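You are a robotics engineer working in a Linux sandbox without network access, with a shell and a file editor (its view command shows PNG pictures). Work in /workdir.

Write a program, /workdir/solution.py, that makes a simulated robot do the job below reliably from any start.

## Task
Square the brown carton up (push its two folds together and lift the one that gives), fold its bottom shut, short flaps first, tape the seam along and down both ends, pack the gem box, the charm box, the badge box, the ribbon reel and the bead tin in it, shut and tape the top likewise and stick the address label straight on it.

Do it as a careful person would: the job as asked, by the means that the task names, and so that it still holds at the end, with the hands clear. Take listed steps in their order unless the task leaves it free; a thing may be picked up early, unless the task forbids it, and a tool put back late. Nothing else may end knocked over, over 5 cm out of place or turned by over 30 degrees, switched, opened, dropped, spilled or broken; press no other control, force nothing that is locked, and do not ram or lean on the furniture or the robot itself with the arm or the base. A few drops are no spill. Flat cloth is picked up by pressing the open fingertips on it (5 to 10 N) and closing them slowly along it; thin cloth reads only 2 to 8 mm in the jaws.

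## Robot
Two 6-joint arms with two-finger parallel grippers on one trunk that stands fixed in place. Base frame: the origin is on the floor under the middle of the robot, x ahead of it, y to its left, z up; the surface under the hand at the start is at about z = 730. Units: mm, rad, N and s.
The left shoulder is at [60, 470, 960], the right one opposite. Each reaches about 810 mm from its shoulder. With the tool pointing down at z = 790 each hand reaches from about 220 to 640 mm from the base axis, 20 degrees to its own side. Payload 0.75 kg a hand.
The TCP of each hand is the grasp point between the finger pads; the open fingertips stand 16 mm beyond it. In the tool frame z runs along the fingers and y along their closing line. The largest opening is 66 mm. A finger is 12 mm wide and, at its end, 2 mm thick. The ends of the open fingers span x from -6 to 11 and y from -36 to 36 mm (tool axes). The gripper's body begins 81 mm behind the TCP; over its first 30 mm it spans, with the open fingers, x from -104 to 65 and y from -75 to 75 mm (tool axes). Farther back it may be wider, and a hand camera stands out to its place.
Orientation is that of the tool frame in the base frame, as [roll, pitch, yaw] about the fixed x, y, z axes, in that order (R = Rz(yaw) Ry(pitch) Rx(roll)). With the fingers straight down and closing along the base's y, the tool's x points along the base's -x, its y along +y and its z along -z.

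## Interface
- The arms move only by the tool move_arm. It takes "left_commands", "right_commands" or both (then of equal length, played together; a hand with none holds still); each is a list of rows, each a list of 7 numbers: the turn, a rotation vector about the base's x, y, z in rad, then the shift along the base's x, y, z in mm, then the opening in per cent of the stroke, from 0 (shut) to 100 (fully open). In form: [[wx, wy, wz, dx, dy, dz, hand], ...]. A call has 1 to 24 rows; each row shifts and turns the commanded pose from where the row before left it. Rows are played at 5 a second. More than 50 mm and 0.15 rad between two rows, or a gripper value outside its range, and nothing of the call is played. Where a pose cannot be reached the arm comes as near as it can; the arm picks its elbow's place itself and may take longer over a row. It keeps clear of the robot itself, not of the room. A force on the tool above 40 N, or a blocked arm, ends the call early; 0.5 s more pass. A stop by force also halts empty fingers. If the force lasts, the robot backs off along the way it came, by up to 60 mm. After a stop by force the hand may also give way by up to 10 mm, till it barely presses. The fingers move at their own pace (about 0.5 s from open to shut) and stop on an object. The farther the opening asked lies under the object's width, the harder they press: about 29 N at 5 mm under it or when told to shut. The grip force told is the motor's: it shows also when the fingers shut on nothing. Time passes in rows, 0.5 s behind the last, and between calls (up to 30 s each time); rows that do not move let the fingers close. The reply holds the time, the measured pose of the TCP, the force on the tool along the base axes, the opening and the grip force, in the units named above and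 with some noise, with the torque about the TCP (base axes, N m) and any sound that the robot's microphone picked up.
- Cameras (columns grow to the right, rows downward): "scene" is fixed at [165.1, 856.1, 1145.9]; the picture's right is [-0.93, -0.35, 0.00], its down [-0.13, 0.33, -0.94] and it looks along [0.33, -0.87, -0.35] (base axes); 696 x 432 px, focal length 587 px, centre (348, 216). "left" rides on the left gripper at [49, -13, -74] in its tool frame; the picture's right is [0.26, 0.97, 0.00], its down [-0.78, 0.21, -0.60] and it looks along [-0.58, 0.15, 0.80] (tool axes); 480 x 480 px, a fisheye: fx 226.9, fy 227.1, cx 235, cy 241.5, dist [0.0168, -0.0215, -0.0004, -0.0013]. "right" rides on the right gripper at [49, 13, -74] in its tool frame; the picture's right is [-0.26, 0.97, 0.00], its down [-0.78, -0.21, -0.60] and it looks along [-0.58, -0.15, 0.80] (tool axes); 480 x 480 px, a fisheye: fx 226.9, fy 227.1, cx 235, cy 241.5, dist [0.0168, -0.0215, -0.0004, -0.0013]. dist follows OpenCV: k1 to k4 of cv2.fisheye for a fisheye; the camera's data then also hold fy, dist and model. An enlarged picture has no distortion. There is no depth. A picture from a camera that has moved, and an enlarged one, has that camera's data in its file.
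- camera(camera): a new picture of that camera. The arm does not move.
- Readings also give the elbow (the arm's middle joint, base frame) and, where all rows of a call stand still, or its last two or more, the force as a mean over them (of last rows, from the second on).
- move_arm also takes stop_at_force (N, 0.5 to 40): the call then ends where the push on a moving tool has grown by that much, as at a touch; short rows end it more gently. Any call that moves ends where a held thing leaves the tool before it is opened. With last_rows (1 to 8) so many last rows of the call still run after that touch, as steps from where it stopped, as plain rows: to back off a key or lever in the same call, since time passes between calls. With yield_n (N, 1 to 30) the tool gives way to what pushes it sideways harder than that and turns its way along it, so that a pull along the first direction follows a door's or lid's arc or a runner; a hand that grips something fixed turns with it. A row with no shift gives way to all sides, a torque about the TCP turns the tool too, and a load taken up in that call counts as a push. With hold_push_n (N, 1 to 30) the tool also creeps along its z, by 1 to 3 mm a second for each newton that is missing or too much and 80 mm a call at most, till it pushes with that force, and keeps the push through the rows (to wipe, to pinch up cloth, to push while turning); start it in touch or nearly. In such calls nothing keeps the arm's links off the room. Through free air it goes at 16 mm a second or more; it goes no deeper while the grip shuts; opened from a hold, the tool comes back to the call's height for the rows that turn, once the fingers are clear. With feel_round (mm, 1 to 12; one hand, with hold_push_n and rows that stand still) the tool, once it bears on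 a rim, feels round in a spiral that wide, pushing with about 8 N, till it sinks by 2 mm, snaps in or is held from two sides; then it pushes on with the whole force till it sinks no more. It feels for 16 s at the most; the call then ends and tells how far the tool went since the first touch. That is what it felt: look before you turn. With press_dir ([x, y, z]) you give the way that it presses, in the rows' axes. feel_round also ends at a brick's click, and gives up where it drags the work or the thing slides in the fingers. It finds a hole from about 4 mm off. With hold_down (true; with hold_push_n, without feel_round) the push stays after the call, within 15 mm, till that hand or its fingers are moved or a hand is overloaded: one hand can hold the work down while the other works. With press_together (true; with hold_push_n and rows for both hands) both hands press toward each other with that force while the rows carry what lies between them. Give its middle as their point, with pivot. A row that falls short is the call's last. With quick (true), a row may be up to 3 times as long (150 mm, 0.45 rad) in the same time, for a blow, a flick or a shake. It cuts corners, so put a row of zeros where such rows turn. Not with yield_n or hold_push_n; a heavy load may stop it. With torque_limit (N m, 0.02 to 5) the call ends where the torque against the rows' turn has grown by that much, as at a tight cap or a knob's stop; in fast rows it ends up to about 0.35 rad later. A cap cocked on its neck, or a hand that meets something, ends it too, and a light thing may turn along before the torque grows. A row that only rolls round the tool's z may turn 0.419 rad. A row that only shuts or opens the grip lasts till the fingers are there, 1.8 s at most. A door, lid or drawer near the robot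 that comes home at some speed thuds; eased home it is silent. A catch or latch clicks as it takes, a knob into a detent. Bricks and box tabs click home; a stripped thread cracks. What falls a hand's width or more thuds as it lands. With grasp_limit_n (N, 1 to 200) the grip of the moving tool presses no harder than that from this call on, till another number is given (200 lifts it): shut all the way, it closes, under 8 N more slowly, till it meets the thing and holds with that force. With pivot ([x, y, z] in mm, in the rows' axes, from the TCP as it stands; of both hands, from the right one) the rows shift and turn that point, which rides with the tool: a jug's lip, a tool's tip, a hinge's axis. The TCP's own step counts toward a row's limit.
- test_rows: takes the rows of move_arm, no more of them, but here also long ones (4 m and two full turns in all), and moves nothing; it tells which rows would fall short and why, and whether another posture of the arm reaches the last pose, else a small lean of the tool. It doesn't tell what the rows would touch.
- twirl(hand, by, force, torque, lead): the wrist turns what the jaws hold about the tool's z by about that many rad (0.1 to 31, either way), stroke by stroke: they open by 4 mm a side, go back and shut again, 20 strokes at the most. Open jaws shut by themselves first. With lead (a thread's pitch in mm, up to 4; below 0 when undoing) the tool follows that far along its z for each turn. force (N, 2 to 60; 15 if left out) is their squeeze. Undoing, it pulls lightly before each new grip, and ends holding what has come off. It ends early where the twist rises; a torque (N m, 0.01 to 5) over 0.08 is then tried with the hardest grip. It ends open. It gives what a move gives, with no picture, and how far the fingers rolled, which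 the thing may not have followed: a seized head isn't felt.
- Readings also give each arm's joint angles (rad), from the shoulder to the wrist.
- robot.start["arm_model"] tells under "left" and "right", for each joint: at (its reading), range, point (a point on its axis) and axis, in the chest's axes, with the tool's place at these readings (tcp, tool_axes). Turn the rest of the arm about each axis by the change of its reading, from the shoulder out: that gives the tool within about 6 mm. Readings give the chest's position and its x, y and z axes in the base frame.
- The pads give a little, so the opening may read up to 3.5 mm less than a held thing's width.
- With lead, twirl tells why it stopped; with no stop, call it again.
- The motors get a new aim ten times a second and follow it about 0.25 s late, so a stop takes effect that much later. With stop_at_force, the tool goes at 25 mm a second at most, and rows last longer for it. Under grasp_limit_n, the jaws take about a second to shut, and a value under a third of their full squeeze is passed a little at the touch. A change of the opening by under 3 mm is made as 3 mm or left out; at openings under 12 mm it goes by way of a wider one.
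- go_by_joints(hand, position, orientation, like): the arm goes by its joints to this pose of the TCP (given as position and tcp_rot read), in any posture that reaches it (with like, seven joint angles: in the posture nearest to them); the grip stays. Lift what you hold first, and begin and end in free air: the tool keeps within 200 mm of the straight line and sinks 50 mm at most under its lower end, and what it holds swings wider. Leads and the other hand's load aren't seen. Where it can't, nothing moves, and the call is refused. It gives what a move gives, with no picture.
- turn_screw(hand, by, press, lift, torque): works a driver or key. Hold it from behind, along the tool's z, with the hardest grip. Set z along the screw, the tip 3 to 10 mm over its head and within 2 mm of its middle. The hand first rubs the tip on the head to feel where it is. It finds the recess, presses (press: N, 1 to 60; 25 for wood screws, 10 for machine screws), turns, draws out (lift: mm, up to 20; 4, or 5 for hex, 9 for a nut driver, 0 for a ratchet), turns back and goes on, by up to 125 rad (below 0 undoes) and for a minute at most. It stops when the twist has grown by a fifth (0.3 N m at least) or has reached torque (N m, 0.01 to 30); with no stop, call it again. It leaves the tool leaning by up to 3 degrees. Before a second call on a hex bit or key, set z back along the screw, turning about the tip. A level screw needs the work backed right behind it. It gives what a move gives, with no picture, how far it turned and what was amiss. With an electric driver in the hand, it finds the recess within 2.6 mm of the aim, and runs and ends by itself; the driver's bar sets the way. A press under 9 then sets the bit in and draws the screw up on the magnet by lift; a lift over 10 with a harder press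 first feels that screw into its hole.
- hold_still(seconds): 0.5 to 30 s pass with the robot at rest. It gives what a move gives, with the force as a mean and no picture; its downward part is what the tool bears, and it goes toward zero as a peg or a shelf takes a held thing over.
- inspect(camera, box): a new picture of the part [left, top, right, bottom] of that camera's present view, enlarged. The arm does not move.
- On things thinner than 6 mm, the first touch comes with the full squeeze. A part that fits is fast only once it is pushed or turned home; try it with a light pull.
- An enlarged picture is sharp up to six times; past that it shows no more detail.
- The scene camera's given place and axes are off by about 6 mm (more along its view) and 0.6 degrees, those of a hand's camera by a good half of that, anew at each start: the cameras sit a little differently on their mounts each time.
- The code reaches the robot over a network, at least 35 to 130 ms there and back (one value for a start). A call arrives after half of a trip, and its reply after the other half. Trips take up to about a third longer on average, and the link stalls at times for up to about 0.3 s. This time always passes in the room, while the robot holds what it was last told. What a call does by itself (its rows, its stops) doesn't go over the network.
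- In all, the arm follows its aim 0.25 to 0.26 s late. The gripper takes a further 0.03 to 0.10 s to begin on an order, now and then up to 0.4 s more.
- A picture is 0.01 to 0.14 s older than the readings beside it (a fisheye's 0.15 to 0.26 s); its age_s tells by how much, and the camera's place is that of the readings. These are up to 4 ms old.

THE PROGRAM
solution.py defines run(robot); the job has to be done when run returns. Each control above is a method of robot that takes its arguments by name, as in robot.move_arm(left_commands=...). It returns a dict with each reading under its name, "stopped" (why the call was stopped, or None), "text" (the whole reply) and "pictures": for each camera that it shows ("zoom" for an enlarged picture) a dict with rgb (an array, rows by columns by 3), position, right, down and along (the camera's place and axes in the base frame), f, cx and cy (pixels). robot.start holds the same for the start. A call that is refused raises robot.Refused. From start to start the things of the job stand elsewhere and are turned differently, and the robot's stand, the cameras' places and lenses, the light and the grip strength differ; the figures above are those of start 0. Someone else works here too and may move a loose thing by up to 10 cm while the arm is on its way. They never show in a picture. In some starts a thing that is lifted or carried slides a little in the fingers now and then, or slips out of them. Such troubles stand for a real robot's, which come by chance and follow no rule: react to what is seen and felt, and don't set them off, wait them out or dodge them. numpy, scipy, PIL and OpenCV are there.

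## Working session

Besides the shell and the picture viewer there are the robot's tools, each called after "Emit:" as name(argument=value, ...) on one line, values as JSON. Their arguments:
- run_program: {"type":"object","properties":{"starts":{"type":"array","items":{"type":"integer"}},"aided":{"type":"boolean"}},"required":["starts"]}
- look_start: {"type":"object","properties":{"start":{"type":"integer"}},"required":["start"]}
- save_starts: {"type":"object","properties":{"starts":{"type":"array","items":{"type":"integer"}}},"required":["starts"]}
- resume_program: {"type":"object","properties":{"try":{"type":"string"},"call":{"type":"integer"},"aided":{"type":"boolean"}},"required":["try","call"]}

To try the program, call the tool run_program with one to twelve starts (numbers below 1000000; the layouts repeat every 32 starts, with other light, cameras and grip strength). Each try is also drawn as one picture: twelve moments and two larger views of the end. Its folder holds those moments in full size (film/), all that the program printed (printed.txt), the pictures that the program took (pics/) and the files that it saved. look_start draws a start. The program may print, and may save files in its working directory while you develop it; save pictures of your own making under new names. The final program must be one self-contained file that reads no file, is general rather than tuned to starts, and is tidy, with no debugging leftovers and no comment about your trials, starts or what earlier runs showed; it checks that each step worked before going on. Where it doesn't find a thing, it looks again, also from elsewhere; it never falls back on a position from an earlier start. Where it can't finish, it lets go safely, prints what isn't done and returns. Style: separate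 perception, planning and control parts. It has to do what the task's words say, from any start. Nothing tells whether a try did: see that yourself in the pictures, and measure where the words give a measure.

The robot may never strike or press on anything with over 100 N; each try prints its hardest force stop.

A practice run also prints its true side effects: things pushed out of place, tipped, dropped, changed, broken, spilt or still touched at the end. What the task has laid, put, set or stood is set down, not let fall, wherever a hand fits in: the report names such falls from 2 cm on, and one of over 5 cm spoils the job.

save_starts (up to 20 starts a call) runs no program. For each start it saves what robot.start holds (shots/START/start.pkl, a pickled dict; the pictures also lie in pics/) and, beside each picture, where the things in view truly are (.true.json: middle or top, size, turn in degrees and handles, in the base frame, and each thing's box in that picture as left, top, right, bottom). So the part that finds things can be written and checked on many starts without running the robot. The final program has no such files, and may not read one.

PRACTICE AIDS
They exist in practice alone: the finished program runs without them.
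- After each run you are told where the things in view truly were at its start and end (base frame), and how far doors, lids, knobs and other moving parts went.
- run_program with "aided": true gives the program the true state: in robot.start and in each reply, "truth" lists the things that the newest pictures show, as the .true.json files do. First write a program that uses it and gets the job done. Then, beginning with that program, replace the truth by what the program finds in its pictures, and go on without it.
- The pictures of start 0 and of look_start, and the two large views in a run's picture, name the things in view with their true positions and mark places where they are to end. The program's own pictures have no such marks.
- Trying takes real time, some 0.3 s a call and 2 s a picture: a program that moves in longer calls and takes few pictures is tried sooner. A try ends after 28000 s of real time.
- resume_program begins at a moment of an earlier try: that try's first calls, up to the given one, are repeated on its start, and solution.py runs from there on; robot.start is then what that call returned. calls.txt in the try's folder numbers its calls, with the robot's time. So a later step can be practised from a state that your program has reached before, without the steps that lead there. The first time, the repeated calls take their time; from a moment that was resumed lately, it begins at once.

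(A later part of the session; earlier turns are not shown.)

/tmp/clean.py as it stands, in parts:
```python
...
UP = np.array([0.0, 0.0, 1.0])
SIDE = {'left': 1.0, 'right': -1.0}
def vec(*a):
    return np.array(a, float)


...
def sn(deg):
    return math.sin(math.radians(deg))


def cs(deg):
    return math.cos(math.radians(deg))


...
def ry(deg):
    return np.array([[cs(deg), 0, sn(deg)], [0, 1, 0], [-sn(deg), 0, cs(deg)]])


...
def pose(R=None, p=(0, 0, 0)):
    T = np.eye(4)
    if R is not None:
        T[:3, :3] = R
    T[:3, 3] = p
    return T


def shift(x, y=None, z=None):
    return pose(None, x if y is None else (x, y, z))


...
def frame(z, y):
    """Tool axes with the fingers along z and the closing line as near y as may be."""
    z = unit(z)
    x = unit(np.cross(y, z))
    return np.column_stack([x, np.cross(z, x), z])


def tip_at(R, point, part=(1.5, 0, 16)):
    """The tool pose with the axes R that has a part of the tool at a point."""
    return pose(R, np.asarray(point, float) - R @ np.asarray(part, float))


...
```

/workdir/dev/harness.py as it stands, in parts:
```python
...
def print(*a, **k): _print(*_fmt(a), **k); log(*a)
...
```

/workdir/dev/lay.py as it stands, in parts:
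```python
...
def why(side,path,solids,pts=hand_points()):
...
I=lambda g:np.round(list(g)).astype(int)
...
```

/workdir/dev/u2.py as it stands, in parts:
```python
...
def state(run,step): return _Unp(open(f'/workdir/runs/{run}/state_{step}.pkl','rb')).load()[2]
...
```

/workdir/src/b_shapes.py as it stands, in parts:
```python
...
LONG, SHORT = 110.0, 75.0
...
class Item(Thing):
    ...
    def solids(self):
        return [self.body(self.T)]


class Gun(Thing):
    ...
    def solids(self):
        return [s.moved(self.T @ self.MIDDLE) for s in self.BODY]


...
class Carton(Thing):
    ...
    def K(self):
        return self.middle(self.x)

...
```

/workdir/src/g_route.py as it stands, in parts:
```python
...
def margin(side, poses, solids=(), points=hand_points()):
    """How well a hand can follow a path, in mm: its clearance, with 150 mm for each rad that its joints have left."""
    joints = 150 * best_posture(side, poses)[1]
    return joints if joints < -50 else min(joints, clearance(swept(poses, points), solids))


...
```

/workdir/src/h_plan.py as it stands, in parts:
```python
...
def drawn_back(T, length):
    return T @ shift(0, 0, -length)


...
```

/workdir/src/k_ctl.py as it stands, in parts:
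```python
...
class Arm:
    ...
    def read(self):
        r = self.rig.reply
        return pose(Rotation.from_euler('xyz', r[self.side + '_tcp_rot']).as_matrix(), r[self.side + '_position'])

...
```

```bash
cd /workdir; for r in runs/094_*; do echo "=== $r"; grep -n -E "spot|turn|== step (3|4|5)|carton " $r/log.txt | awk '/== step 5|step 5/{exit} {print}' | cut -c1-220 | tail -14; done
```

```text
=== runs/094_start34
69:[336] carton [392  60 158 731  87   0  -2   1   0  47] 0.89 err [4.1 0.6 1.4] 0.6 | BBF=90 BTF=0 BW=88 FBF=90 FTF=-1 LBF=90 LTF=-0 LW=92 RBF=90 RTF=-0 RW=92
74:[359] carton [392  56 157 731  87   0  -4   0   1  47] 0.87 err [3.1 0.8 1.4] 0.6 | BBF=90 BTF=0 BW=88 FBF=90 FTF=-0 LBF=90 LTF=-0 LW=92 RBF=90 RTF=-0 RW=92
84:[395] carton [393  56 156 732  87   0  -1   0   1  47] 0.93 err [3.9 1.  1.5] 0.4 | BBF=90 BTF=0 BW=88 FBF=90 FTF=-0 LBF=90 LTF=-0 LW=92 RBF=90 RTF=-0 RW=92
94:[430] carton [393  56 157 732  87   0  -4  -1   1  47] 0.97 err [3.7 0.5 1.6] 0.7 | BBF=90 BTF=0 BW=88 FBF=90 FTF=-0 LBF=90 LTF=-0 LW=92 RBF=90 RTF=-0 RW=92
105:[465] carton [392  55 157 732  87   0  -4   0   1  47] 0.95 err [ 3.1 -0.2  1.5] 0.7 | BBF=90 BTF=0 BW=88 FBF=90 FTF=-0 LBF=90 LTF=-0 LW=92 RBF=90 RTF=-0 RW=92
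115:[499] carton [393  56 156 732  87   0  -1   0   1  47] 0.93 err [4.9 0.6 1.6] 0.4 | BBF=90 BTF=0 BW=88 FBF=90 FTF=-0 LBF=90 LTF=-0 LW=92 RBF=90 RTF=-0 RW=92
121:[516] carton [392  55 156 731  87   0  -2   1   1  47] 0.86 err [3.2 0.  1.3] 0.5 | BBF=90 BTF=0 BW=88 FBF=90 FTF=-0 LBF=90 LTF=-0 LW=92 RBF=90 RTF=-0 RW=92
122:[516] spot [425 -60 148  54  45  23  40  33  47  33  28  65]
124:[531] carton [426 -57 148 731  87  -2  -1   0   1  47] 0.86 err [ 5.1 -0.7  1.2] 0.1 | BBF=90 BTF=1 BW=88 FBF=90 FTF=-0 LBF=90 LTF=-0 LW=92 RBF=90 RTF=-0 RW=92
127:[553] carton [423 -62 146 731  88  85  85   2   0  47] 0.77 err [2.8 0.  1.4] 0.2 | BBF=90 BTF=1 BW=88 FBF=90 FTF=-0 LBF=90 LTF=86 LW=92 RBF=90 RTF=87 RW=92
134:[583] carton [431 -65 148 731  88  90  90  89  91  47] 0.89 err [4.1 0.2 0.8] -0.3 | BBF=90 BTF=90 BW=88 FBF=90 FTF=90 LBF=90 LTF=90 LW=92 RBF=90 RTF=87 RW=92
168:[642] carton [430 -70 149 731  88  90  89  85  90  47] 0.77 err [ 2.7 -0.3  1.4] 0.3 | BBF=90 BTF=90 BW=88 FBF=90 FTF=90 LBF=90 LTF=90 LW=92 RBF=90 RTF=90 RW=92
175:[677] carton [430 -70 149 730  88  90  89  83  92  47] 0.71 err [ 2.8 -0.5  0.4] 0.4 | BBF=90 BTF=90 BW=88 FBF=90 FTF=90 LBF=90 LTF=90 LW=92 RBF=90 RTF=90 RW=92
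178:[700] carton [442 -86 151 731  88  90  89  83  92  47] 0.80 err [2.8 0.4 1.4] 0.2 | BBF=90 BTF=90 BW=88 FBF=90 FTF=90 LBF=90 LTF=90 LW=92 RBF=90 RTF=90 RW=92
=== runs/094_start36
66:[310] carton [358 -32 155 734  93  90  90  87  86 121] 0.77 err [-4.5  2.7  4.4] 1.1 | BBF=90 BTF=2 BW=88 FBF=90 FTF=-0 LBF=90 LTF=0 LW=92 RBF=90 RTF=0 RW=92
67:[316] carton [358 -31 155 733  92  90  89  85  92 121] 0.72 err [-3.2  2.7  3.3] 1.2 | BBF=90 BTF=2 BW=88 FBF=90 FTF=-0 LBF=90 LTF=0 LW=92 RBF=90 RTF=0 RW=92
68:[316] turn [328.4 -46.2] -77.49
69:[318]    [318] STOP left hand out of reach, approached as far as the arm can: row 2 (row 2: the arm would meet the robot's body; short by 8.0 mm and 0 <turn_over:2281 lead_carton:2041 go:1754>
71:[318]      at [318] turn_over:2281 lead_carton:2041 fly:1765 go:1754 swing:1716
72:[331] carton [358 -31 155 733  92  90  89  84  93 121] 0.76 err [-2.9  2.6  3.2] 0.9 | BBF=90 BTF=2 BW=88 FBF=90 FTF=-0 LBF=90 LTF=0 LW=92 RBF=90 RTF=0 RW=92
73:[331] turn [328.5 -46.2] -79.3
74:[333]    [333] STOP left hand out of reach, approached as far as the arm can: row 2 (row 2: the arm would meet the robot's body; short by 10.0 mm and  <turn_over:2281 lead_carton:2041 go:1754>
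76:[333]      at [333] turn_over:2281 lead_carton:2041 fly:1765 go:1754 swing:1716
77:[346] carton [359 -31 155 733  92  90  89  84  94 121] 0.71 err [-2.7  2.6  3.3] 1.1 | BBF=90 BTF=2 BW=88 FBF=90 FTF=-0 LBF=90 LTF=0 LW=92 RBF=90 RTF=0 RW=92
78:[346] turn [328.8 -46.2] -78.27
79:[348]    [348] STOP left hand out of reach, approached as far as the arm can: row 2 (row 2: the arm would meet the robot's body; short by 4.0 mm and 0 <turn_over:2281 lead_carton:2041 go:1754>
80:[353]    [353] STOP left hand out of reach, approached as far as the arm can: row 1 (row 1: the arm would meet the robot's body; short by 15.0 mm and  <turn_over:2281 lead_carton:2044>
82:[353]      at [353] turn_over:2281 lead_carton:2044 move:1651
=== runs/094_start37
143:[463]    [463] STOP left hand out of reach, approached as far as the arm can: row 3 (row 3: the arm would meet the robot's body; short by 31.0 mm and  <turn_over:2281 lead_carton:2041 go:1754>
145:[463]      at [463] turn_over:2281 lead_carton:2041 fly:1765 go:1754 swing:1716
146:[475] carton [390 -88 163 733  90  90  89  83  88 121] 0.74 err [4.2 3.1 2.6] -0.1 | BBF=90 BTF=-0 BW=90 FBF=90 FTF=1 LBF=91 LTF=-0 LW=90 RBF=91 RTF=0 RW=90
147:[475] turn [ 359.9 -102.6] -35.94
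148:[477]    [477] STOP left hand out of reach, approached as far as the arm can: row 4 (row 4: the arm would meet the robot's body; short by 33.0 mm and  <turn_over:2281 lead_carton:2041 go:1754>
150:[477]      at [477] turn_over:2281 lead_carton:2041 fly:1765 go:1754 swing:1716
151:[489] carton [389 -88 163 733  90  90  89  82  89 121] 0.75 err [2.9 3.3 2.7] -0.3 | BBF=90 BTF=-0 BW=90 FBF=90 FTF=1 LBF=91 LTF=-0 LW=90 RBF=91 RTF=0 RW=90
152:[489] turn [ 359.3 -102.6] -36.51
153:[491]    [491] STOP left hand out of reach, approached as far as the arm can: row 4 (row 4: the arm would meet the robot's body; short by 37.0 mm and  <turn_over:2281 lead_carton:2041 go:1754>
155:[491]      at [491] turn_over:2281 lead_carton:2041 fly:1765 go:1754 swing:1716
156:[503] carton [389 -87 163 733  89  90  89  82  89 121] 0.75 err [2.2 3.8 2.7] -0.2 | BBF=90 BTF=-0 BW=90 FBF=90 FTF=1 LBF=91 LTF=-0 LW=90 RBF=91 RTF=0 RW=90
157:[503] turn [ 359.  -102.2] -36.45
158:[505]    [505] STOP left hand out of reach, approached as far as the arm can: row 4 (row 4: the arm would meet the robot's body; short by 36.0 mm and  <turn_over:2281 lead_carton:2041 go:1754>
160:[505]      at [505] turn_over:2281 lead_carton:2041 fly:1765 go:1754 swing:1716
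=== runs/094_start40
66:[325] carton [420  74 135 730  87   0   1  -1   1  47] 0.80 err [3.5 4.4 0.2] 1.0 | BBF=90 BTF=-1 BW=88 FBF=90 FTF=0 LBF=90 LTF=-0 LW=92 RBF=90 RTF=-0 RW=92
71:[348] carton [421  75 136 730  87   0  -1   0   4  47] 0.99 err [ 2.9  6.5 -0. ] 2.0 | BBF=90 BTF=-1 BW=88 FBF=90 FTF=0 LBF=90 LTF=-0 LW=92 RBF=90 RTF=-0 RW=92
82:[384] carton [421  76 135 730  87   0  -1   0   5  47] 0.91 err [ 3.6  6.5 -0.2] 1.2 | BBF=90 BTF=-1 BW=88 FBF=90 FTF=0 LBF=90 LTF=-0 LW=92 RBF=90 RTF=-0 RW=92
92:[416] carton [421  75 136 730  87  -1  -1   0   5  47] 0.99 err [ 3.4  6.6 -0.4] 2.1 | BBF=90 BTF=-1 BW=88 FBF=90 FTF=0 LBF=90 LTF=-0 LW=92 RBF=90 RTF=-0 RW=92
102:[449] carton [422  75 136 729  87  -1  -1   0   4  47] 1.00 err [ 3.7  6.6 -0.5] 2.0 | BBF=90 BTF=-1 BW=88 FBF=90 FTF=0 LBF=90 LTF=-0 LW=92 RBF=90 RTF=-0 RW=92
112:[481] carton [421  76 135 729  87   0  -1   0   5  47] 0.91 err [ 3.2  6.4 -0.7] 1.2 | BBF=90 BTF=-1 BW=88 FBF=90 FTF=0 LBF=90 LTF=-0 LW=92 RBF=90 RTF=-0 RW=92
119:[499] carton [420  74 135 730  86  -2  -1  -2   1  47] 0.83 err [3.4 4.3 0.1] 1.1 | BBF=90 BTF=-1 BW=88 FBF=90 FTF=0 LBF=90 LTF=-0 LW=92 RBF=90 RTF=-0 RW=92
120:[499] spot [425 -60 148  54  40  22  40  33  47  33  28  65]
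122:[515] carton [425 -59 148 731  87  -1  -5  -2   1  47] 0.76 err [2.8 4.8 0.9] 1.1 | BBF=90 BTF=-1 BW=88 FBF=90 FTF=1 LBF=90 LTF=-0 LW=92 RBF=90 RTF=-0 RW=92
126:[535] carton [422 -65 147 731  87  85  85  -1   1  47] 0.71 err [2.7 3.9 0.9] 0.8 | BBF=90 BTF=-1 BW=88 FBF=90 FTF=1 LBF=90 LTF=90 LW=92 RBF=90 RTF=89 RW=92
133:[565] carton [424 -67 148 730  88  90  90  90  90  47] 0.78 err [3.  5.4 0.1] 0.3 | BBF=90 BTF=90 BW=88 FBF=90 FTF=90 LBF=90 LTF=91 LW=92 RBF=90 RTF=89 RW=92
166:[624] carton [426 -70 148 731  87  90  90  84  87  47] 0.79 err [2.7 4.5 1. ] 1.0 | BBF=90 BTF=90 BW=88 FBF=90 FTF=90 LBF=90 LTF=90 LW=92 RBF=90 RTF=90 RW=92
174:[659] carton [426 -71 148 731  88  90  90  82  91  47] 0.71 err [3.1 3.3 1. ] 0.6 | BBF=90 BTF=90 BW=88 FBF=90 FTF=90 LBF=90 LTF=90 LW=92 RBF=90 RTF=90 RW=92
177:[682] carton [437 -84 150 731  88  90  90  82  89  47] 0.74 err [1.7 4.2 1.1] 0.7 | BBF=90 BTF=90 BW=88 FBF=90 FTF=90 LBF=90 LTF=90 LW=92 RBF=90 RTF=90 RW=92
=== runs/094_start42
128:[529] spot [465 -90 148 138   0  19  13  14  13  37  35  36]
130:[544] carton [455 -79 151 728  88  -1  -2   0   2  47] 0.77 err [11.6 -0.9 -2.2] 0.9 | BBF=90 BTF=1 BW=88 FBF=90 FTF=1 LBF=90 LTF=0 LW=92 RBF=90 RTF=0 RW=92
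132:[559] carton [454 -81 150 728  88  -2  -3  -1   1  47] 0.80 err [10.2 -0.3 -2. ] 0.4 | BBF=90 BTF=1 BW=88 FBF=90 FTF=0 LBF=90 LTF=0 LW=92 RBF=90 RTF=0 RW=92
134:[574] carton [454 -82 150 729  88  -2  -3  -1   2  47] 0.81 err [10.3 -0.5 -1.4] 0.2 | BBF=90 BTF=1 BW=88 FBF=90 FTF=-0 LBF=90 LTF=0 LW=92 RBF=90 RTF=0 RW=92
138:[595] carton [453 -86 151 728  88  85  85   0   1  47] 0.76 err [ 9.4 -0.3 -1.6] 0.2 | BBF=90 BTF=1 BW=88 FBF=90 FTF=-0 LBF=90 LTF=77 LW=92 RBF=90 RTF=90 RW=92
139:[595] spot [425  30 156  98  23  10  65  32  44  65]
141:[610] carton [426  28 157 727  87  85  85   0   1  47] 0.77 err [10.6  0.5 -2.5] 0.7 | BBF=90 BTF=1 BW=88 FBF=90 FTF=0 LBF=90 LTF=77 LW=92 RBF=90 RTF=90 RW=92
147:[632] carton [445  63 158 728  87  85  86  12   0  47] 0.83 err [ 9.6  0.4 -2.4] 0.3 | BBF=90 BTF=0 BW=88 FBF=90 FTF=12 LBF=90 LTF=79 LW=92 RBF=90 RTF=90 RW=92
148:[632] spot [425  30 156  98  23  10  65  32  44  65]
150:[647] carton [426  32 157 728  88  85  86  12   0  47] 0.80 err [ 9.4  0.7 -2.9] 0.1 | BBF=90 BTF=0 BW=88 FBF=90 FTF=12 LBF=90 LTF=77 LW=92 RBF=90 RTF=90 RW=92
153:[659] carton [426  32 157 728  87  85  86  11   0  47] 0.78 err [ 9.3  0.7 -3.1] 0.1 | BBF=90 BTF=0 BW=88 FBF=90 FTF=12 LBF=90 LTF=77 LW=92 RBF=90 RTF=90 RW=92
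154:[659] spot [425  30 156  98  23  10  65  32  44  65]
157:[672] carton [426  32 157 728  87  85  86  12   0  47] 0.75 err [ 9.2  0.7 -2.9] 0.2 | BBF=90 BTF=0 BW=88 FBF=90 FTF=12 LBF=90 LTF=77 LW=92 RBF=90 RTF=90 RW=92
158:[672] spot [425  30 156  98  23  10  65  32  44  65]
=== runs/094_start52
108:[480] carton [437  59 127 734  90   0   1  -3   4  47] 0.84 err [6.9 3.5 3.6] 0.4 | BBF=90 BTF=0 BW=89 FBF=90 FTF=1 LBF=90 LTF=-0 LW=91 RBF=90 RTF=-0 RW=91
119:[516] carton [437  59 127 734  88   1  -1  -2   5  47] 0.93 err [8.  2.  3.6] 0.4 | BBF=90 BTF=0 BW=89 FBF=90 FTF=1 LBF=90 LTF=-0 LW=91 RBF=90 RTF=-0 RW=91
126:[536] carton [437  58 128 733  88   1   0  -1   3  47] 0.89 err [8.8 0.9 3.5] 0.5 | BBF=90 BTF=0 BW=89 FBF=90 FTF=1 LBF=90 LTF=-0 LW=91 RBF=90 RTF=-0 RW=91
127:[536] spot [435 -15 152   8  40  25  10  35   4  31  40  75]
129:[553] carton [434 -12 152 734  89  -2  -5   1   2  47] 0.93 err [6.7 2.1 4. ] 0.8 | BBF=90 BTF=0 BW=89 FBF=90 FTF=1 LBF=90 LTF=-0 LW=91 RBF=90 RTF=-0 RW=91
133:[573] carton [431 -17 150 734  89  85  85   0   2  47] 0.89 err [5.6 1.7 3.5] 0.4 | BBF=90 BTF=0 BW=89 FBF=90 FTF=1 LBF=90 LTF=90 LW=91 RBF=90 RTF=89 RW=91
140:[603] carton [437 -19 153 734  89  90  89  89  90  47] 0.92 err [6.8 1.8 3.8] -0.0 | BBF=90 BTF=90 BW=89 FBF=90 FTF=90 LBF=90 LTF=93 LW=91 RBF=90 RTF=92 RW=91
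175:[662] carton [434 -28 157 734  89  90  89  88  87  47] 0.78 err [6.  2.  3.7] 0.9 | BBF=90 BTF=90 BW=89 FBF=90 FTF=90 LBF=90 LTF=92 LW=91 RBF=90 RTF=92 RW=91
179:[685] carton [435 -29 157 733  90  90  89  86  87  47] 0.83 err [7.4 2.5 3.4] 0.7 | BBF=90 BTF=90 BW=89 FBF=90 FTF=90 LBF=90 LTF=92 LW=91 RBF=90 RTF=92 RW=91
211:[742] carton [436 -27 155 733  89  90  89  85  86  47] 0.79 err [6.2 1.8 3.5] 0.4 | BBF=90 BTF=90 BW=89 FBF=90 FTF=90 LBF=90 LTF=92 LW=91 RBF=90 RTF=92 RW=91
215:[765] carton [438 -27 155 733  90  90  89  85  86  47] 0.90 err [6.9 2.8 3. ] 0.3 | BBF=90 BTF=90 BW=89 FBF=90 FTF=90 LBF=90 LTF=91 LW=91 RBF=90 RTF=92 RW=91
248:[822] carton [439 -33 157 734  89  90  89  84  86  47] 0.81 err [6.3 1.3 3.6] -0.1 | BBF=90 BTF=90 BW=89 FBF=90 FTF=90 LBF=90 LTF=91 LW=91 RBF=90 RTF=92 RW=91
257:[864] carton [440 -33 157 733  90  90  89  84  86  47] 0.54 err [6.  1.4 2.6] -0.1 | BBF=90 BTF=90 BW=89 FBF=90 FTF=90 LBF=90 LTF=91 LW=91 RBF=90 RTF=92 RW=91
259:[886] carton [450 -51 158 734  89  90  89  85  86  47] 0.88 err [6.1 1.3 3.8] 0.1 | BBF=90 BTF=90 BW=89 FBF=90 FTF=90 LBF=90 LTF=90 LW=91 RBF=90 RTF=90 RW=91
=== runs/094_start53
91:[423] carton [408  46 136 728  89  -1  -1   0   1  47] 0.94 err [ 4.  -1.  -1.8] 0.7 | BBF=90 BTF=0 BW=90 FBF=90 FTF=1 LBF=90 LTF=-0 LW=90 RBF=91 RTF=-0 RW=90
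100:[453] carton [409  46 136 728  89  -1  -3   1   2  47] 0.95 err [ 5.6 -0.6 -1.7] 0.8 | BBF=90 BTF=0 BW=90 FBF=90 FTF=1 LBF=90 LTF=-0 LW=90 RBF=90 RTF=-0 RW=90
110:[485] carton [410  44 135 728  89  -1  -1   1   1  47] 0.97 err [ 4.7 -1.1 -1.9] 0.3 | BBF=90 BTF=0 BW=90 FBF=90 FTF=1 LBF=90 LTF=-0 LW=90 RBF=90 RTF=-0 RW=90
121:[520] carton [409  44 135 728  89  -1  -2   1   1  47] 0.94 err [ 4.1 -1.  -2.2] 0.2 | BBF=90 BTF=0 BW=90 FBF=90 FTF=1 LBF=90 LTF=-0 LW=90 RBF=90 RTF=-0 RW=90
128:[539] carton [409  44 134 729  88  -1  -1   0   0  47] 0.81 err [ 3.   0.3 -1.3] -0.5 | BBF=90 BTF=0 BW=90 FBF=90 FTF=1 LBF=90 LTF=-0 LW=90 RBF=90 RTF=-0 RW=90
129:[539] spot [425 -30 152 104  13  19  60  27  21  35  35  70]
133:[562] carton [425 -29 153 729  89  -1  -6   1   0  47] 0.86 err [ 3.3 -1.5 -0.7] 0.7 | BBF=90 BTF=0 BW=90 FBF=90 FTF=0 LBF=90 LTF=-0 LW=90 RBF=90 RTF=-0 RW=90
136:[579] carton [423 -36 152 729  89  85  85   0   0  47] 0.86 err [ 2.6 -1.7 -1. ] -0.1 | BBF=90 BTF=0 BW=90 FBF=90 FTF=0 LBF=90 LTF=88 LW=90 RBF=90 RTF=88 RW=90
143:[609] carton [445 -45 157 728  85  90  90  90  91  47] 0.52 err [-7.7  2.8 -1.6] 0.2 | BBF=90 BTF=91 BW=90 FBF=90 FTF=91 LBF=90 LTF=95 LW=90 RBF=90 RTF=96 RW=90
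177:[668] carton [451 -48 157 729  89  90  90  89  90  47] 0.77 err [ 2.1 -1.9 -0.9] 0.3 | BBF=90 BTF=90 BW=90 FBF=90 FTF=90 LBF=90 LTF=94 LW=90 RBF=90 RTF=93 RW=90
181:[691] carton [451 -50 158 729  89  90  90  89  90  47] 0.77 err [ 1.1 -2.8 -1.3] -0.2 | BBF=90 BTF=90 BW=90 FBF=90 FTF=90 LBF=90 LTF=94 LW=90 RBF=90 RTF=93 RW=90
215:[753] carton [455 -50 157 729  89  90  90  86  89  47] 0.75 err [ 2.8 -2.4 -0.8] -0.1 | BBF=90 BTF=90 BW=89 FBF=90 FTF=90 LBF=90 LTF=92 LW=91 RBF=90 RTF=92 RW=91
224:[794] carton [455 -51 157 730  90  90  90  84  87  47] 0.65 err [ 3.2 -2.9 -0.4] -0.4 | BBF=90 BTF=90 BW=89 FBF=90 FTF=90 LBF=90 LTF=92 LW=91 RBF=90 RTF=92 RW=91
227:[817] carton [480 -75 161 730  90  90  90  86  87  47] 0.74 err [ 3.  -2.9 -0.4] -0.2 | BBF=90 BTF=90 BW=90 FBF=90 FTF=90 LBF=90 LTF=90 LW=91 RBF=90 RTF=90 RW=90
=== runs/094_start54
65:[293]    [293] STOP left hand out of reach, approached as far as the arm can: row 3 (row 3: the arm would meet the robot's body; short by 38.0 mm and  <turn_over:2281 lead_carton:2041 go:1754>
67:[293]      at [293] turn_over:2281 lead_carton:2041 fly:1765 go:1754 swing:1716
68:[306] carton [369 -43 156 732  91  90  89  83  88 121] 0.68 err [8.5 4.1 1.5] 1.4 | BBF=90 BTF=1 BW=88 FBF=90 FTF=1 LBF=90 LTF=-0 LW=92 RBF=90 RTF=-0 RW=92
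69:[306] turn [338.6 -57.8] -72.43
70:[308]    [308] STOP left hand out of reach, approached as far as the arm can: row 4 (row 4: the arm would meet the robot's body; short by 38.0 mm and  <turn_over:2281 lead_carton:2041 go:1754>
72:[308]      at [308] turn_over:2281 lead_carton:2041 fly:1765 go:1754 swing:1716
73:[321] carton [369 -43 156 732  91  90  89  83  85 121] 0.66 err [8.6 4.1 1.5] 1.4 | BBF=90 BTF=1 BW=88 FBF=90 FTF=1 LBF=90 LTF=-0 LW=92 RBF=90 RTF=-0 RW=92
74:[321] turn [338.7 -57.8] -72.58
75:[323]    [323] STOP left hand out of reach, approached as far as the arm can: row 4 (row 4: the arm would meet the robot's body; short by 38.0 mm and  <turn_over:2281 lead_carton:2041 go:1754>
77:[323]      at [323] turn_over:2281 lead_carton:2041 fly:1765 go:1754 swing:1716
78:[336] carton [369 -43 157 731  91  90  89  84  85 121] 0.70 err [8.9 4.  1.4] 1.5 | BBF=90 BTF=1 BW=88 FBF=90 FTF=1 LBF=90 LTF=-0 LW=92 RBF=90 RTF=-0 RW=92
79:[336] turn [338.8 -57.9] -72.16
80:[338]    [338] STOP left hand out of reach, approached as far as the arm can: row 4 (row 4: the arm would meet the robot's body; short by 39.0 mm and  <turn_over:2281 lead_carton:2041 go:1754>
82:[338]      at [338] turn_over:2281 lead_carton:2041 fly:1765 go:1754 swing:1716
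=== runs/094_start58
83:[386] carton [365  15  49 729  90  -1   3   2   1  47] 0.83 err [ 2.6 -0.1 -1.7] -0.1 | BBF=90 BTF=1 BW=91 FBF=90 FTF=-0 LBF=90 LTF=1 LW=89 RBF=91 RTF=-0 RW=89
94:[421] carton [366  16  48 729  91  -3   3   1   1  47] 0.87 err [ 3.7 -0.1 -0.7] -0.5 | BBF=90 BTF=1 BW=91 FBF=90 FTF=-0 LBF=90 LTF=1 LW=89 RBF=91 RTF=-0 RW=89
101:[435] spot [405  30 135 109  49  26  48]
104:[454] carton [410  27 134 730  89   1   0   1   4  47] 0.83 err [ 2.  -1.9 -1.3] -0.7 | BBF=90 BTF=1 BW=91 FBF=90 FTF=1 LBF=90 LTF=1 LW=89 RBF=90 RTF=-0 RW=89
109:[474] carton [409  29 134 729  91   2  -1   1   5  47] 0.95 err [ 2.4 -1.1 -1.7] -0.8 | BBF=90 BTF=1 BW=91 FBF=90 FTF=1 LBF=90 LTF=1 LW=89 RBF=90 RTF=-0 RW=89
119:[508] carton [409  29 134 729  91   2  -2   1   5  47] 0.96 err [ 2.7 -1.5 -2.1] -0.9 | BBF=90 BTF=1 BW=91 FBF=90 FTF=1 LBF=90 LTF=1 LW=89 RBF=90 RTF=-0 RW=89
125:[529] carton [409  27 134 730  90   2   0   0   4  47] 0.79 err [ 2.1 -2.1 -1.1] -0.7 | BBF=90 BTF=1 BW=91 FBF=90 FTF=1 LBF=90 LTF=1 LW=89 RBF=90 RTF=-0 RW=89
126:[529] spot [415   0 152  96  11  12  50  25  11  29  35  70]
128:[544] carton [415   0 152 730  90  -1  -1   1   4  47] 0.82 err [ 2.9 -2.8 -1.2] 0.3 | BBF=90 BTF=1 BW=91 FBF=90 FTF=1 LBF=90 LTF=1 LW=89 RBF=90 RTF=-0 RW=89
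132:[566] carton [413  -5 150 730  91  85  85   1   4  47] 0.71 err [ 1.5 -2.6 -1.2] -0.9 | BBF=90 BTF=1 BW=91 FBF=90 FTF=1 LBF=90 LTF=88 LW=89 RBF=90 RTF=89 RW=89
139:[596] carton [414  -7 150 729  91  90  90  91  90  47] 0.80 err [ 1.6 -2.1 -1.3] -0.7 | BBF=90 BTF=90 BW=91 FBF=90 FTF=90 LBF=90 LTF=91 LW=89 RBF=90 RTF=91 RW=89
173:[654] carton [411 -13 152 730  91  90  90  89  87  47] 0.70 err [ 1.1 -3.3 -0.2] -0.6 | BBF=90 BTF=90 BW=91 FBF=90 FTF=90 LBF=90 LTF=90 LW=89 RBF=90 RTF=91 RW=89
181:[691] carton [412 -13 153 729  91  90  90  86  86  47] 0.52 err [ 2.6 -3.9 -1.2] 0.1 | BBF=90 BTF=90 BW=91 FBF=90 FTF=90 LBF=90 LTF=90 LW=89 RBF=90 RTF=91 RW=89
183:[715] carton [414 -16 153 730  91  90  90  87  86  47] 0.66 err [ 0.5 -3.3 -0.1] -1.0 | BBF=90 BTF=90 BW=91 FBF=90 FTF=90 LBF=90 LTF=90 LW=89 RBF=90 RTF=90 RW=89
=== runs/094_start63
66:[310] carton [384 -50 156 734  93  90  89  88  92 121] 0.65 err [1.1 3.2 3.7] 1.4 | BBF=90 BTF=1 BW=88 FBF=90 FTF=0 LBF=90 LTF=-0 LW=92 RBF=90 RTF=0 RW=92
67:[316] carton [384 -49 156 733  93  90  89  86  93 121] 0.64 err [3.1 3.6 3.4] 0.9 | BBF=90 BTF=1 BW=88 FBF=90 FTF=0 LBF=90 LTF=-0 LW=92 RBF=90 RTF=0 RW=92
68:[316] turn [354.1 -63.9] -83.02
69:[318]    [318] STOP left hand out of reach, approached as far as the arm can: row 4 (row 4: joint 4 at its end (1 is at the shoulder); short by 41.0 m <turn_over:2281 lead_carton:2041 go:1754>
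71:[318]      at [318] turn_over:2281 lead_carton:2041 fly:1765 go:1754 swing:1716
72:[331] carton [384 -49 156 733  93  90  89  87  94 121] 0.72 err [3.2 3.2 3.2] 1.0 | BBF=90 BTF=1 BW=88 FBF=90 FTF=0 LBF=90 LTF=-0 LW=92 RBF=90 RTF=0 RW=92
73:[331] turn [354.4 -64.3] -82.33
74:[339]    [339] STOP left hand out of reach, approached as far as the arm can: row 1 (row 1: joint 4 at its end (1 is at the shoulder); short by 6.0 mm <turn_over:2281 lead_carton:2045 settle:1667>
76:[343]      at [343] turn_over:2281 lead_carton:2050 move:1643
77:[359] carton [349 -20 156 732  91  90  89  87  94 121] 0.65 err [3.6 1.1 2.1] 0.7 | BBF=90 BTF=1 BW=88 FBF=90 FTF=0 LBF=90 LTF=-0 LW=92 RBF=90 RTF=0 RW=92
78:[365] carton [348 -20 155 733  92  90  89  86  93 121] 0.71 err [3.9 0.7 3.2] 0.1 | BBF=90 BTF=1 BW=88 FBF=90 FTF=0 LBF=90 LTF=-0 LW=92 RBF=90 RTF=0 RW=92
79:[365] turn [318.5 -34.8] -75.72
80:[367]    [367] STOP left hand out of reach, approached as far as the arm can: row 3 (row 3: the arm would meet the robot's body; short by 36.0 mm and  <turn_over:2281 lead_carton:2041 go:1754>
82:[367]      at [367] turn_over:2281 lead_carton:2041 fly:1765 go:1754 swing:1716
```

```bash
cd /workdir; cat src/a_kin.py | sed -n 1,204p
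```

```text
import contextlib
import functools
import itertools
import math
import re

import cv2
import numpy as np
from scipy import ndimage
from scipy.optimize import least_squares
from scipy.spatial.transform import Rotation

# ---------------------------------------------------------------- geometry
TABLE = 730.0
UP = np.array([0.0, 0.0, 1.0])
SIDE = {'left': 1.0, 'right': -1.0}


def vec(*a):
    return np.array(a, float)


def unit(a):
    a = np.asarray(a, float)
    return a / max(np.linalg.norm(a), 1e-12)


def rot(axis, deg):
    return Rotation.from_rotvec(unit(axis) * math.radians(deg)).as_matrix()


def sn(deg):
    return math.sin(math.radians(deg))


def cs(deg):
    return math.cos(math.radians(deg))


def rx(deg):
    return np.array([[1, 0, 0], [0, cs(deg), -sn(deg)], [0, sn(deg), cs(deg)]])


def ry(deg):
    return np.array([[cs(deg), 0, sn(deg)], [0, 1, 0], [-sn(deg), 0, cs(deg)]])


def rz(deg):
    return np.array([[cs(deg), -sn(deg), 0], [sn(deg), cs(deg), 0], [0, 0, 1]])


def rotvec(R):
    return Rotation.from_matrix(R).as_rotvec()


def pose(R=None, p=(0, 0, 0)):
    T = np.eye(4)
    if R is not None:
        T[:3, :3] = R
    T[:3, 3] = p
    return T


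def shift(x, y=None, z=None):
    return pose(None, x if y is None else (x, y, z))


def inv(T):
    return pose(T[:3, :3].T, -T[:3, :3].T @ T[:3, 3])


def apply(T, pts):
    return np.asarray(pts, float) @ T[:3, :3].T + T[:3, 3]


def frame(z, y):
    """Tool axes with the fingers along z and the closing line as near y as may be."""
    z = unit(z)
    x = unit(np.cross(y, z))
    return np.column_stack([x, np.cross(z, x), z])


def tip_at(R, point, part=(1.5, 0, 16)):
    """The tool pose with the axes R that has a part of the tool at a point."""
    return pose(R, np.asarray(point, float) - R @ np.asarray(part, float))


def blend(A, B, s):
    R = Rotation.from_rotvec(s * rotvec(B[:3, :3] @ A[:3, :3].T)).as_matrix() @ A[:3, :3]
    return pose(R, A[:3, 3] + s * (B[:3, 3] - A[:3, 3]))


def gap(A, B):
    """Distance in mm and angle in rad between two poses."""
    return np.linalg.norm(A[:3, 3] - B[:3, 3]), np.linalg.norm(rotvec(A[:3, :3] @ B[:3, :3].T))


def wrap(deg, period=360.0):
    return (deg + period / 2) % period - period / 2


def heading(v):
    return math.degrees(math.atan2(v[1], v[0]))


def gauss_newton(residuals, x, h):
    r = residuals(x)
    J = np.column_stack([(residuals(x + h * e) - r) / h for e in np.eye(len(x))])
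    return x - np.linalg.lstsq(J, r, rcond=None)[0]


# ---------------------------------------------------------------- arm model
UPPER, FORE, HAND_LEN, BEND = 305.9, 300.0, 200.0, 0.1974
LOW = vec(-3.05, -1.81, 0.035, -3.05, -1.83, -3.05)
HIGH = vec(3.05, 1.22, 3.10, 3.05, 2.19, 3.05)


def shoulder(side):
    return vec(60.0, 470.0 * SIDE[side], 960.0)


def chain(side, q):
    """Tool pose, and the points and axes of the six joints."""
    s = -SIDE[side]
    d = math.degrees
    R1 = rz(d(s * q[0]))
    R2 = R1 @ ry(d(q[1]))
    R3 = R2 @ ry(d(q[2]))
    R4 = R3 @ rz(d(s * q[3]))
    R5 = R4 @ ry(d(q[4]))
    R6 = R5 @ rz(d(s * q[5]))
    top = shoulder(side)
    elbow = top + R2 @ vec(math.sin(BEND), 0, math.cos(BEND)) * UPPER
    wrist = elbow + R3[:, 2] * FORE
    points = np.array([top, top, elbow, wrist, wrist, wrist])
    axes = np.array([s * UP, R1[:, 1], R1[:, 1], s * R3[:, 2], R4[:, 1], s * R5[:, 2]])
    return pose(R6, wrist + R6[:, 2] * HAND_LEN), points, axes


def postures(side, T):
    """The two sets of joint angles (elbow up, wrist either way) that give a tool pose."""
    s = -SIDE[side]
    w = T[:3, 3] - T[:3, 2] * HAND_LEN - shoulder(side)
    reach = np.linalg.norm(w)
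    if not 120 < reach < UPPER + FORE - 0.5:
        return []
    inner = math.acos((UPPER ** 2 + reach ** 2 - FORE ** 2) / (2 * UPPER * reach))
    knee = math.pi - math.acos((UPPER ** 2 + FORE ** 2 - reach ** 2) / (2 * UPPER * FORE))
    turn = math.atan2(w[1], w[0])
    q1 = math.atan2(math.hypot(w[0], w[1]), w[2]) - inner - BEND
    q2 = knee + BEND
    M = (rz(math.degrees(turn)) @ ry(math.degrees(q1 + q2))).T @ T[:3, :3]
    options = []
    for sign in (1, -1):
        a = math.atan2(sign * M[1, 2], sign * M[0, 2])
        c = math.atan2(sign * M[2, 1], -sign * M[2, 0])
        options.append(vec(s * turn, q1, q2, s * a, sign * math.acos(np.clip(M[2, 2], -1, 1)), s * c))
    return options


def joints_for(side, T, near):
    """The posture for a tool pose that lies nearest to `near`; None out of reach."""
    options = [near + np.angle(np.exp(1j * (q - near))) for q in postures(side, T)]
    return min(options, key=lambda q: np.abs(q - near).sum()) if options else None


def between(poses, step=35.0, turn=0.11):
    """The path through some poses in small steps, without the first pose."""
    out = []
    for A, B in zip(poses, poses[1:]):
        d, a = gap(A, B)
        n = max(1, math.ceil(max(d / step, a / turn)))
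        out += [blend(A, B, (i + 1) / n) for i in range(n)]
    return out


def room(q):
    """How far in rad a posture is from the joints' ends and a straight wrist; 150 mm of spare reach count as a rad."""
    spare = 604 - (UPPER + FORE) * math.cos((q[2] - BEND) / 2)
    return min((q - LOW).min(), (HIGH - q).min(), spare / 150, abs(q[4]) - 0.1)


def follow(side, poses, q):
    """Postures along a path from the posture q on, and the least room on the way."""
    out, least = [], room(q)
    for T in poses:
        nxt = joints_for(side, T, q)
        if nxt is None:
            return None, -9.0
        least = min(least, room(nxt), 1.0 - np.abs(nxt - q).max())
        q = nxt
        out.append(q)
    return out, least


def best_posture(side, poses, near=None):
    """The posture to begin a path in, and the least room on the way."""
    way = between(poses, 60.0, 0.2)
    found = [(follow(side, way, q)[1], q) for q in postures(side, poses[0])]
    if not found:
        return None, -9.0
    away = (lambda q: 0.0) if near is None else (lambda q: 0.01 * np.abs(q - near).sum())
    least, q = max(found, key=lambda f: min(f[0], 0.2) - away(f[1]))
    return q, least
```

```bash
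cd /workdir; for r in runs/094_*; do echo -n "$r: "; grep -E "table 7" $r/log.txt | cut -c1-70 | tr '\n' ' '; grep -E "spot" $r/log.txt | head -1 | tr '\n' ' '; grep -E "== tape " $r/log.txt | tr '\n' ' ';  grep -E "\] turn " $r/log.txt | head -1; done
```

```text
runs/094_start34: [85]    table 730.9 E 293 gun [ 503.  -280.6] label [ 608.  -438.1     [142] spot [425 -75 148  54  34  29  41  32  35  54  58  59  40  36] [284] == tape 284 (cpu 3) [431 -87 145  93] [284] turn [420.8 -41.6] 12.56
runs/094_start36: [85]    table 732.8 E 239 gun [ 451.2 -228.4] label [ 411.4 -412.3     [143] spot [375 -30 156  58  23  27  53  44  30  73  60  60  21  35] [286] == tape 286 (cpu 3) [359 -31 155  92] [286] turn [328.5 -46.2] -77.52
runs/094_start37: [85]    table 731.7 E 297 gun [ 506.4 -227.2] label [ 522.1 -387.      [139] spot [395 -60 156  20  27  35  20  57  32  72  63  66  26  20] [461] == tape 461 (cpu 8) [391 -86 163  90] [461] turn [ 361.  -101.4] -36.73
runs/094_start40: [85]    table 730.5 E 293 gun [ 504.1 -275.3] label [ 445.3 -431.2  -2 [138] spot [425 -75 148  54  30  29  38  32  35  54  57  59  40  36] [273] == tape 273 (cpu 3) [417 -84 144  92] [273] turn [426.6 -39.2] 15.95
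runs/094_start42: [85]    table 727.1 E 249 gun [ 459.3 -179.6] label [ 514.  -346.9   1 [142] spot [365 -15 156  38  11  17  20  34  30  67  57  57  14  30] [284] == tape 284 (cpu 7) [352  -6 147  92] [284] turn [381.6  38.8] 6.98
runs/094_start52: [85]    table 733.3 E 349 gun [ 557.  -177.8] label [ 627.2 -336.4  -2 [127] spot [425 -30 152  -2  32  12 -12  66   1  55  67  87  58  43] [282] == tape 282 (cpu 17) [448 -28 152  91] [282] turn [458.5  16.8] 6.24
runs/094_start53: [85]    table 729.1 E 243 gun [ 450.8 -233.1] label [ 392.6 -421.      [143] spot [385 -30 156  64  24  32  59  53  23  69  61  62  24  35] [287] == tape 287 (cpu 3) [383 -34 154  91] [287] turn [412.8  10.6] 7.57
runs/094_start54: [85]    table 730.9 E 249 gun [ 460.4 -224.2] label [ 514.9 -382.    - [142] spot [375 -30 156  48  25  25  45  44  30  71  59  60  21  29] [291] == tape 291 (cpu 3) [369 -42 156  92] [291] turn [339. -57.] -72.32
runs/094_start58: [85]    table 729.2 E 241 gun [ 449.9 -182.2] label [ 546.4 -358.4   2 [148] spot [355 -15 156  36  14  14  19  30  36  66  55  54   7  37] [299] == tape 299 (cpu 11) [351 -29 154  88] [299] turn [361.3  16.4] -8.85
runs/094_start63: [85]    table 732.0 E 245 gun [ 455.1 -226.9] label [ 477.3 -399.2   2 [137] spot [375 -30 156  52  24  26  49  44  30  72  60  60  21  36] [285] == tape 285 (cpu 3) [384 -49 156  93] [285] turn [353.9 -63.7] -82.74
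```

```bash
cd /workdir/dev; cat > f1.py <<'E'
exec(open("lay.py").read())
def cp(side, wall, level, tilt, a=35, flip=1):
    s = SIDE[side]
    way = -s * vec(cs(a), -sn(a), 0)
    spot = s * vec(113.5 - 33 * sn(a) - SHORT * cs(wall), 33 * cs(a) - 78.25, 0) + level * UP
    corner = vec(7 if tilt*flip > 0 else -4, 0, 16)
    return tip_at(frame(way, flip*np.cross(way, UP)), spot) @ shift(corner) @ pose(ry(-tilt*flip)) @ shift(-corner)
for r in (36,63,37,54,58):
    c=state('094_start%d'%r,'tape'); w=c.world; K=w.carton.K; so=w.solids(w.carton)+[w.top]
    print(r,np.round(w.carton.x[:3]))
    print(np.round(cp('left',90,-23,35)[:3,:3],2)[:,0])
    for flip in (1,-1):
      for a in (35,45,55):
        o=[]
        for tilt in (20,27,35,43,55):
            T=K@cp('left',w.carton.wall,-23,tilt,a,flip); o.append(margin('left',[drawn_back(T,55),T],so))
        print('  ',flip,a,I(o))
    T=K@cp('left',w.carton.wall,-23,35); why('left',[drawn_back(T,55),T],so)
E
python3 f1.py
```

```text
36 [359. -31. 155.]
[-0.  0.  1.]
   1 35 [-42 -32 -21 -12  -2]
   1 45 [-1 -3  2 13 15]
   1 55 [15 16 20 32 36]
   -1 35 [-13  -3  11   7   6]
   -1 45 [ 2 13 19 21 16]
   -1 55 [15 19 26 35 36]
   left -7 s0=-14 s0=-21
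63 [384. -49. 156.]
[-0.  0.  1.]
   1 35 [-21 -23 -11  -9 -10]
   1 45 [15 18 18 20 21]
   1 55 [27 33 39 42 41]
   -1 35 [ 8  9 20  2 13]
   -1 45 [17 22 27 20 22]
   -1 55 [29 38 39 42 42]
   left -11 lo3=-11 lo3=-11
37 [391. -86. 163.]
[-0.  0.  1.]
   1 35 [-43 -31 -18  -6  12]
   1 45 [-9 -9 -6 -5 -6]
   1 55 [16 26 30 18 32]
   -1 35 [-7  2 17 14 31]
   -1 45 [10 17 25 -6 25]
   -1 55 [21 27 33 17 33]
   left 42 s0=-14 s0=-18
54 [369. -42. 156.]
[-0.  0.  1.]
   1 35 [-38 -32 -16  -6   8]
   1 45 [ 2  1  6 14 15]
   1 55 [15 22 26 30 35]
   -1 35 [-8  0 14  6 10]
   -1 45 [ 7 12 24 17 16]
   -1 55 [20 23 27 35 36]
   left 2 s0=-15 s0=-16
58 [351. -29. 154.]
[-0.  0.  1.]
   1 35 [-38 -33 -18  -9  -6]
   1 45 [-1  3  5 14 16]
   1 55 [13 18 21 29 37]
   -1 35 [-10  -3  12   9   4]
   -1 45 [ 2 11 20 23 17]
   -1 55 [18 19 23 34 38]
   left -10 s0=-16 s0=-18
```

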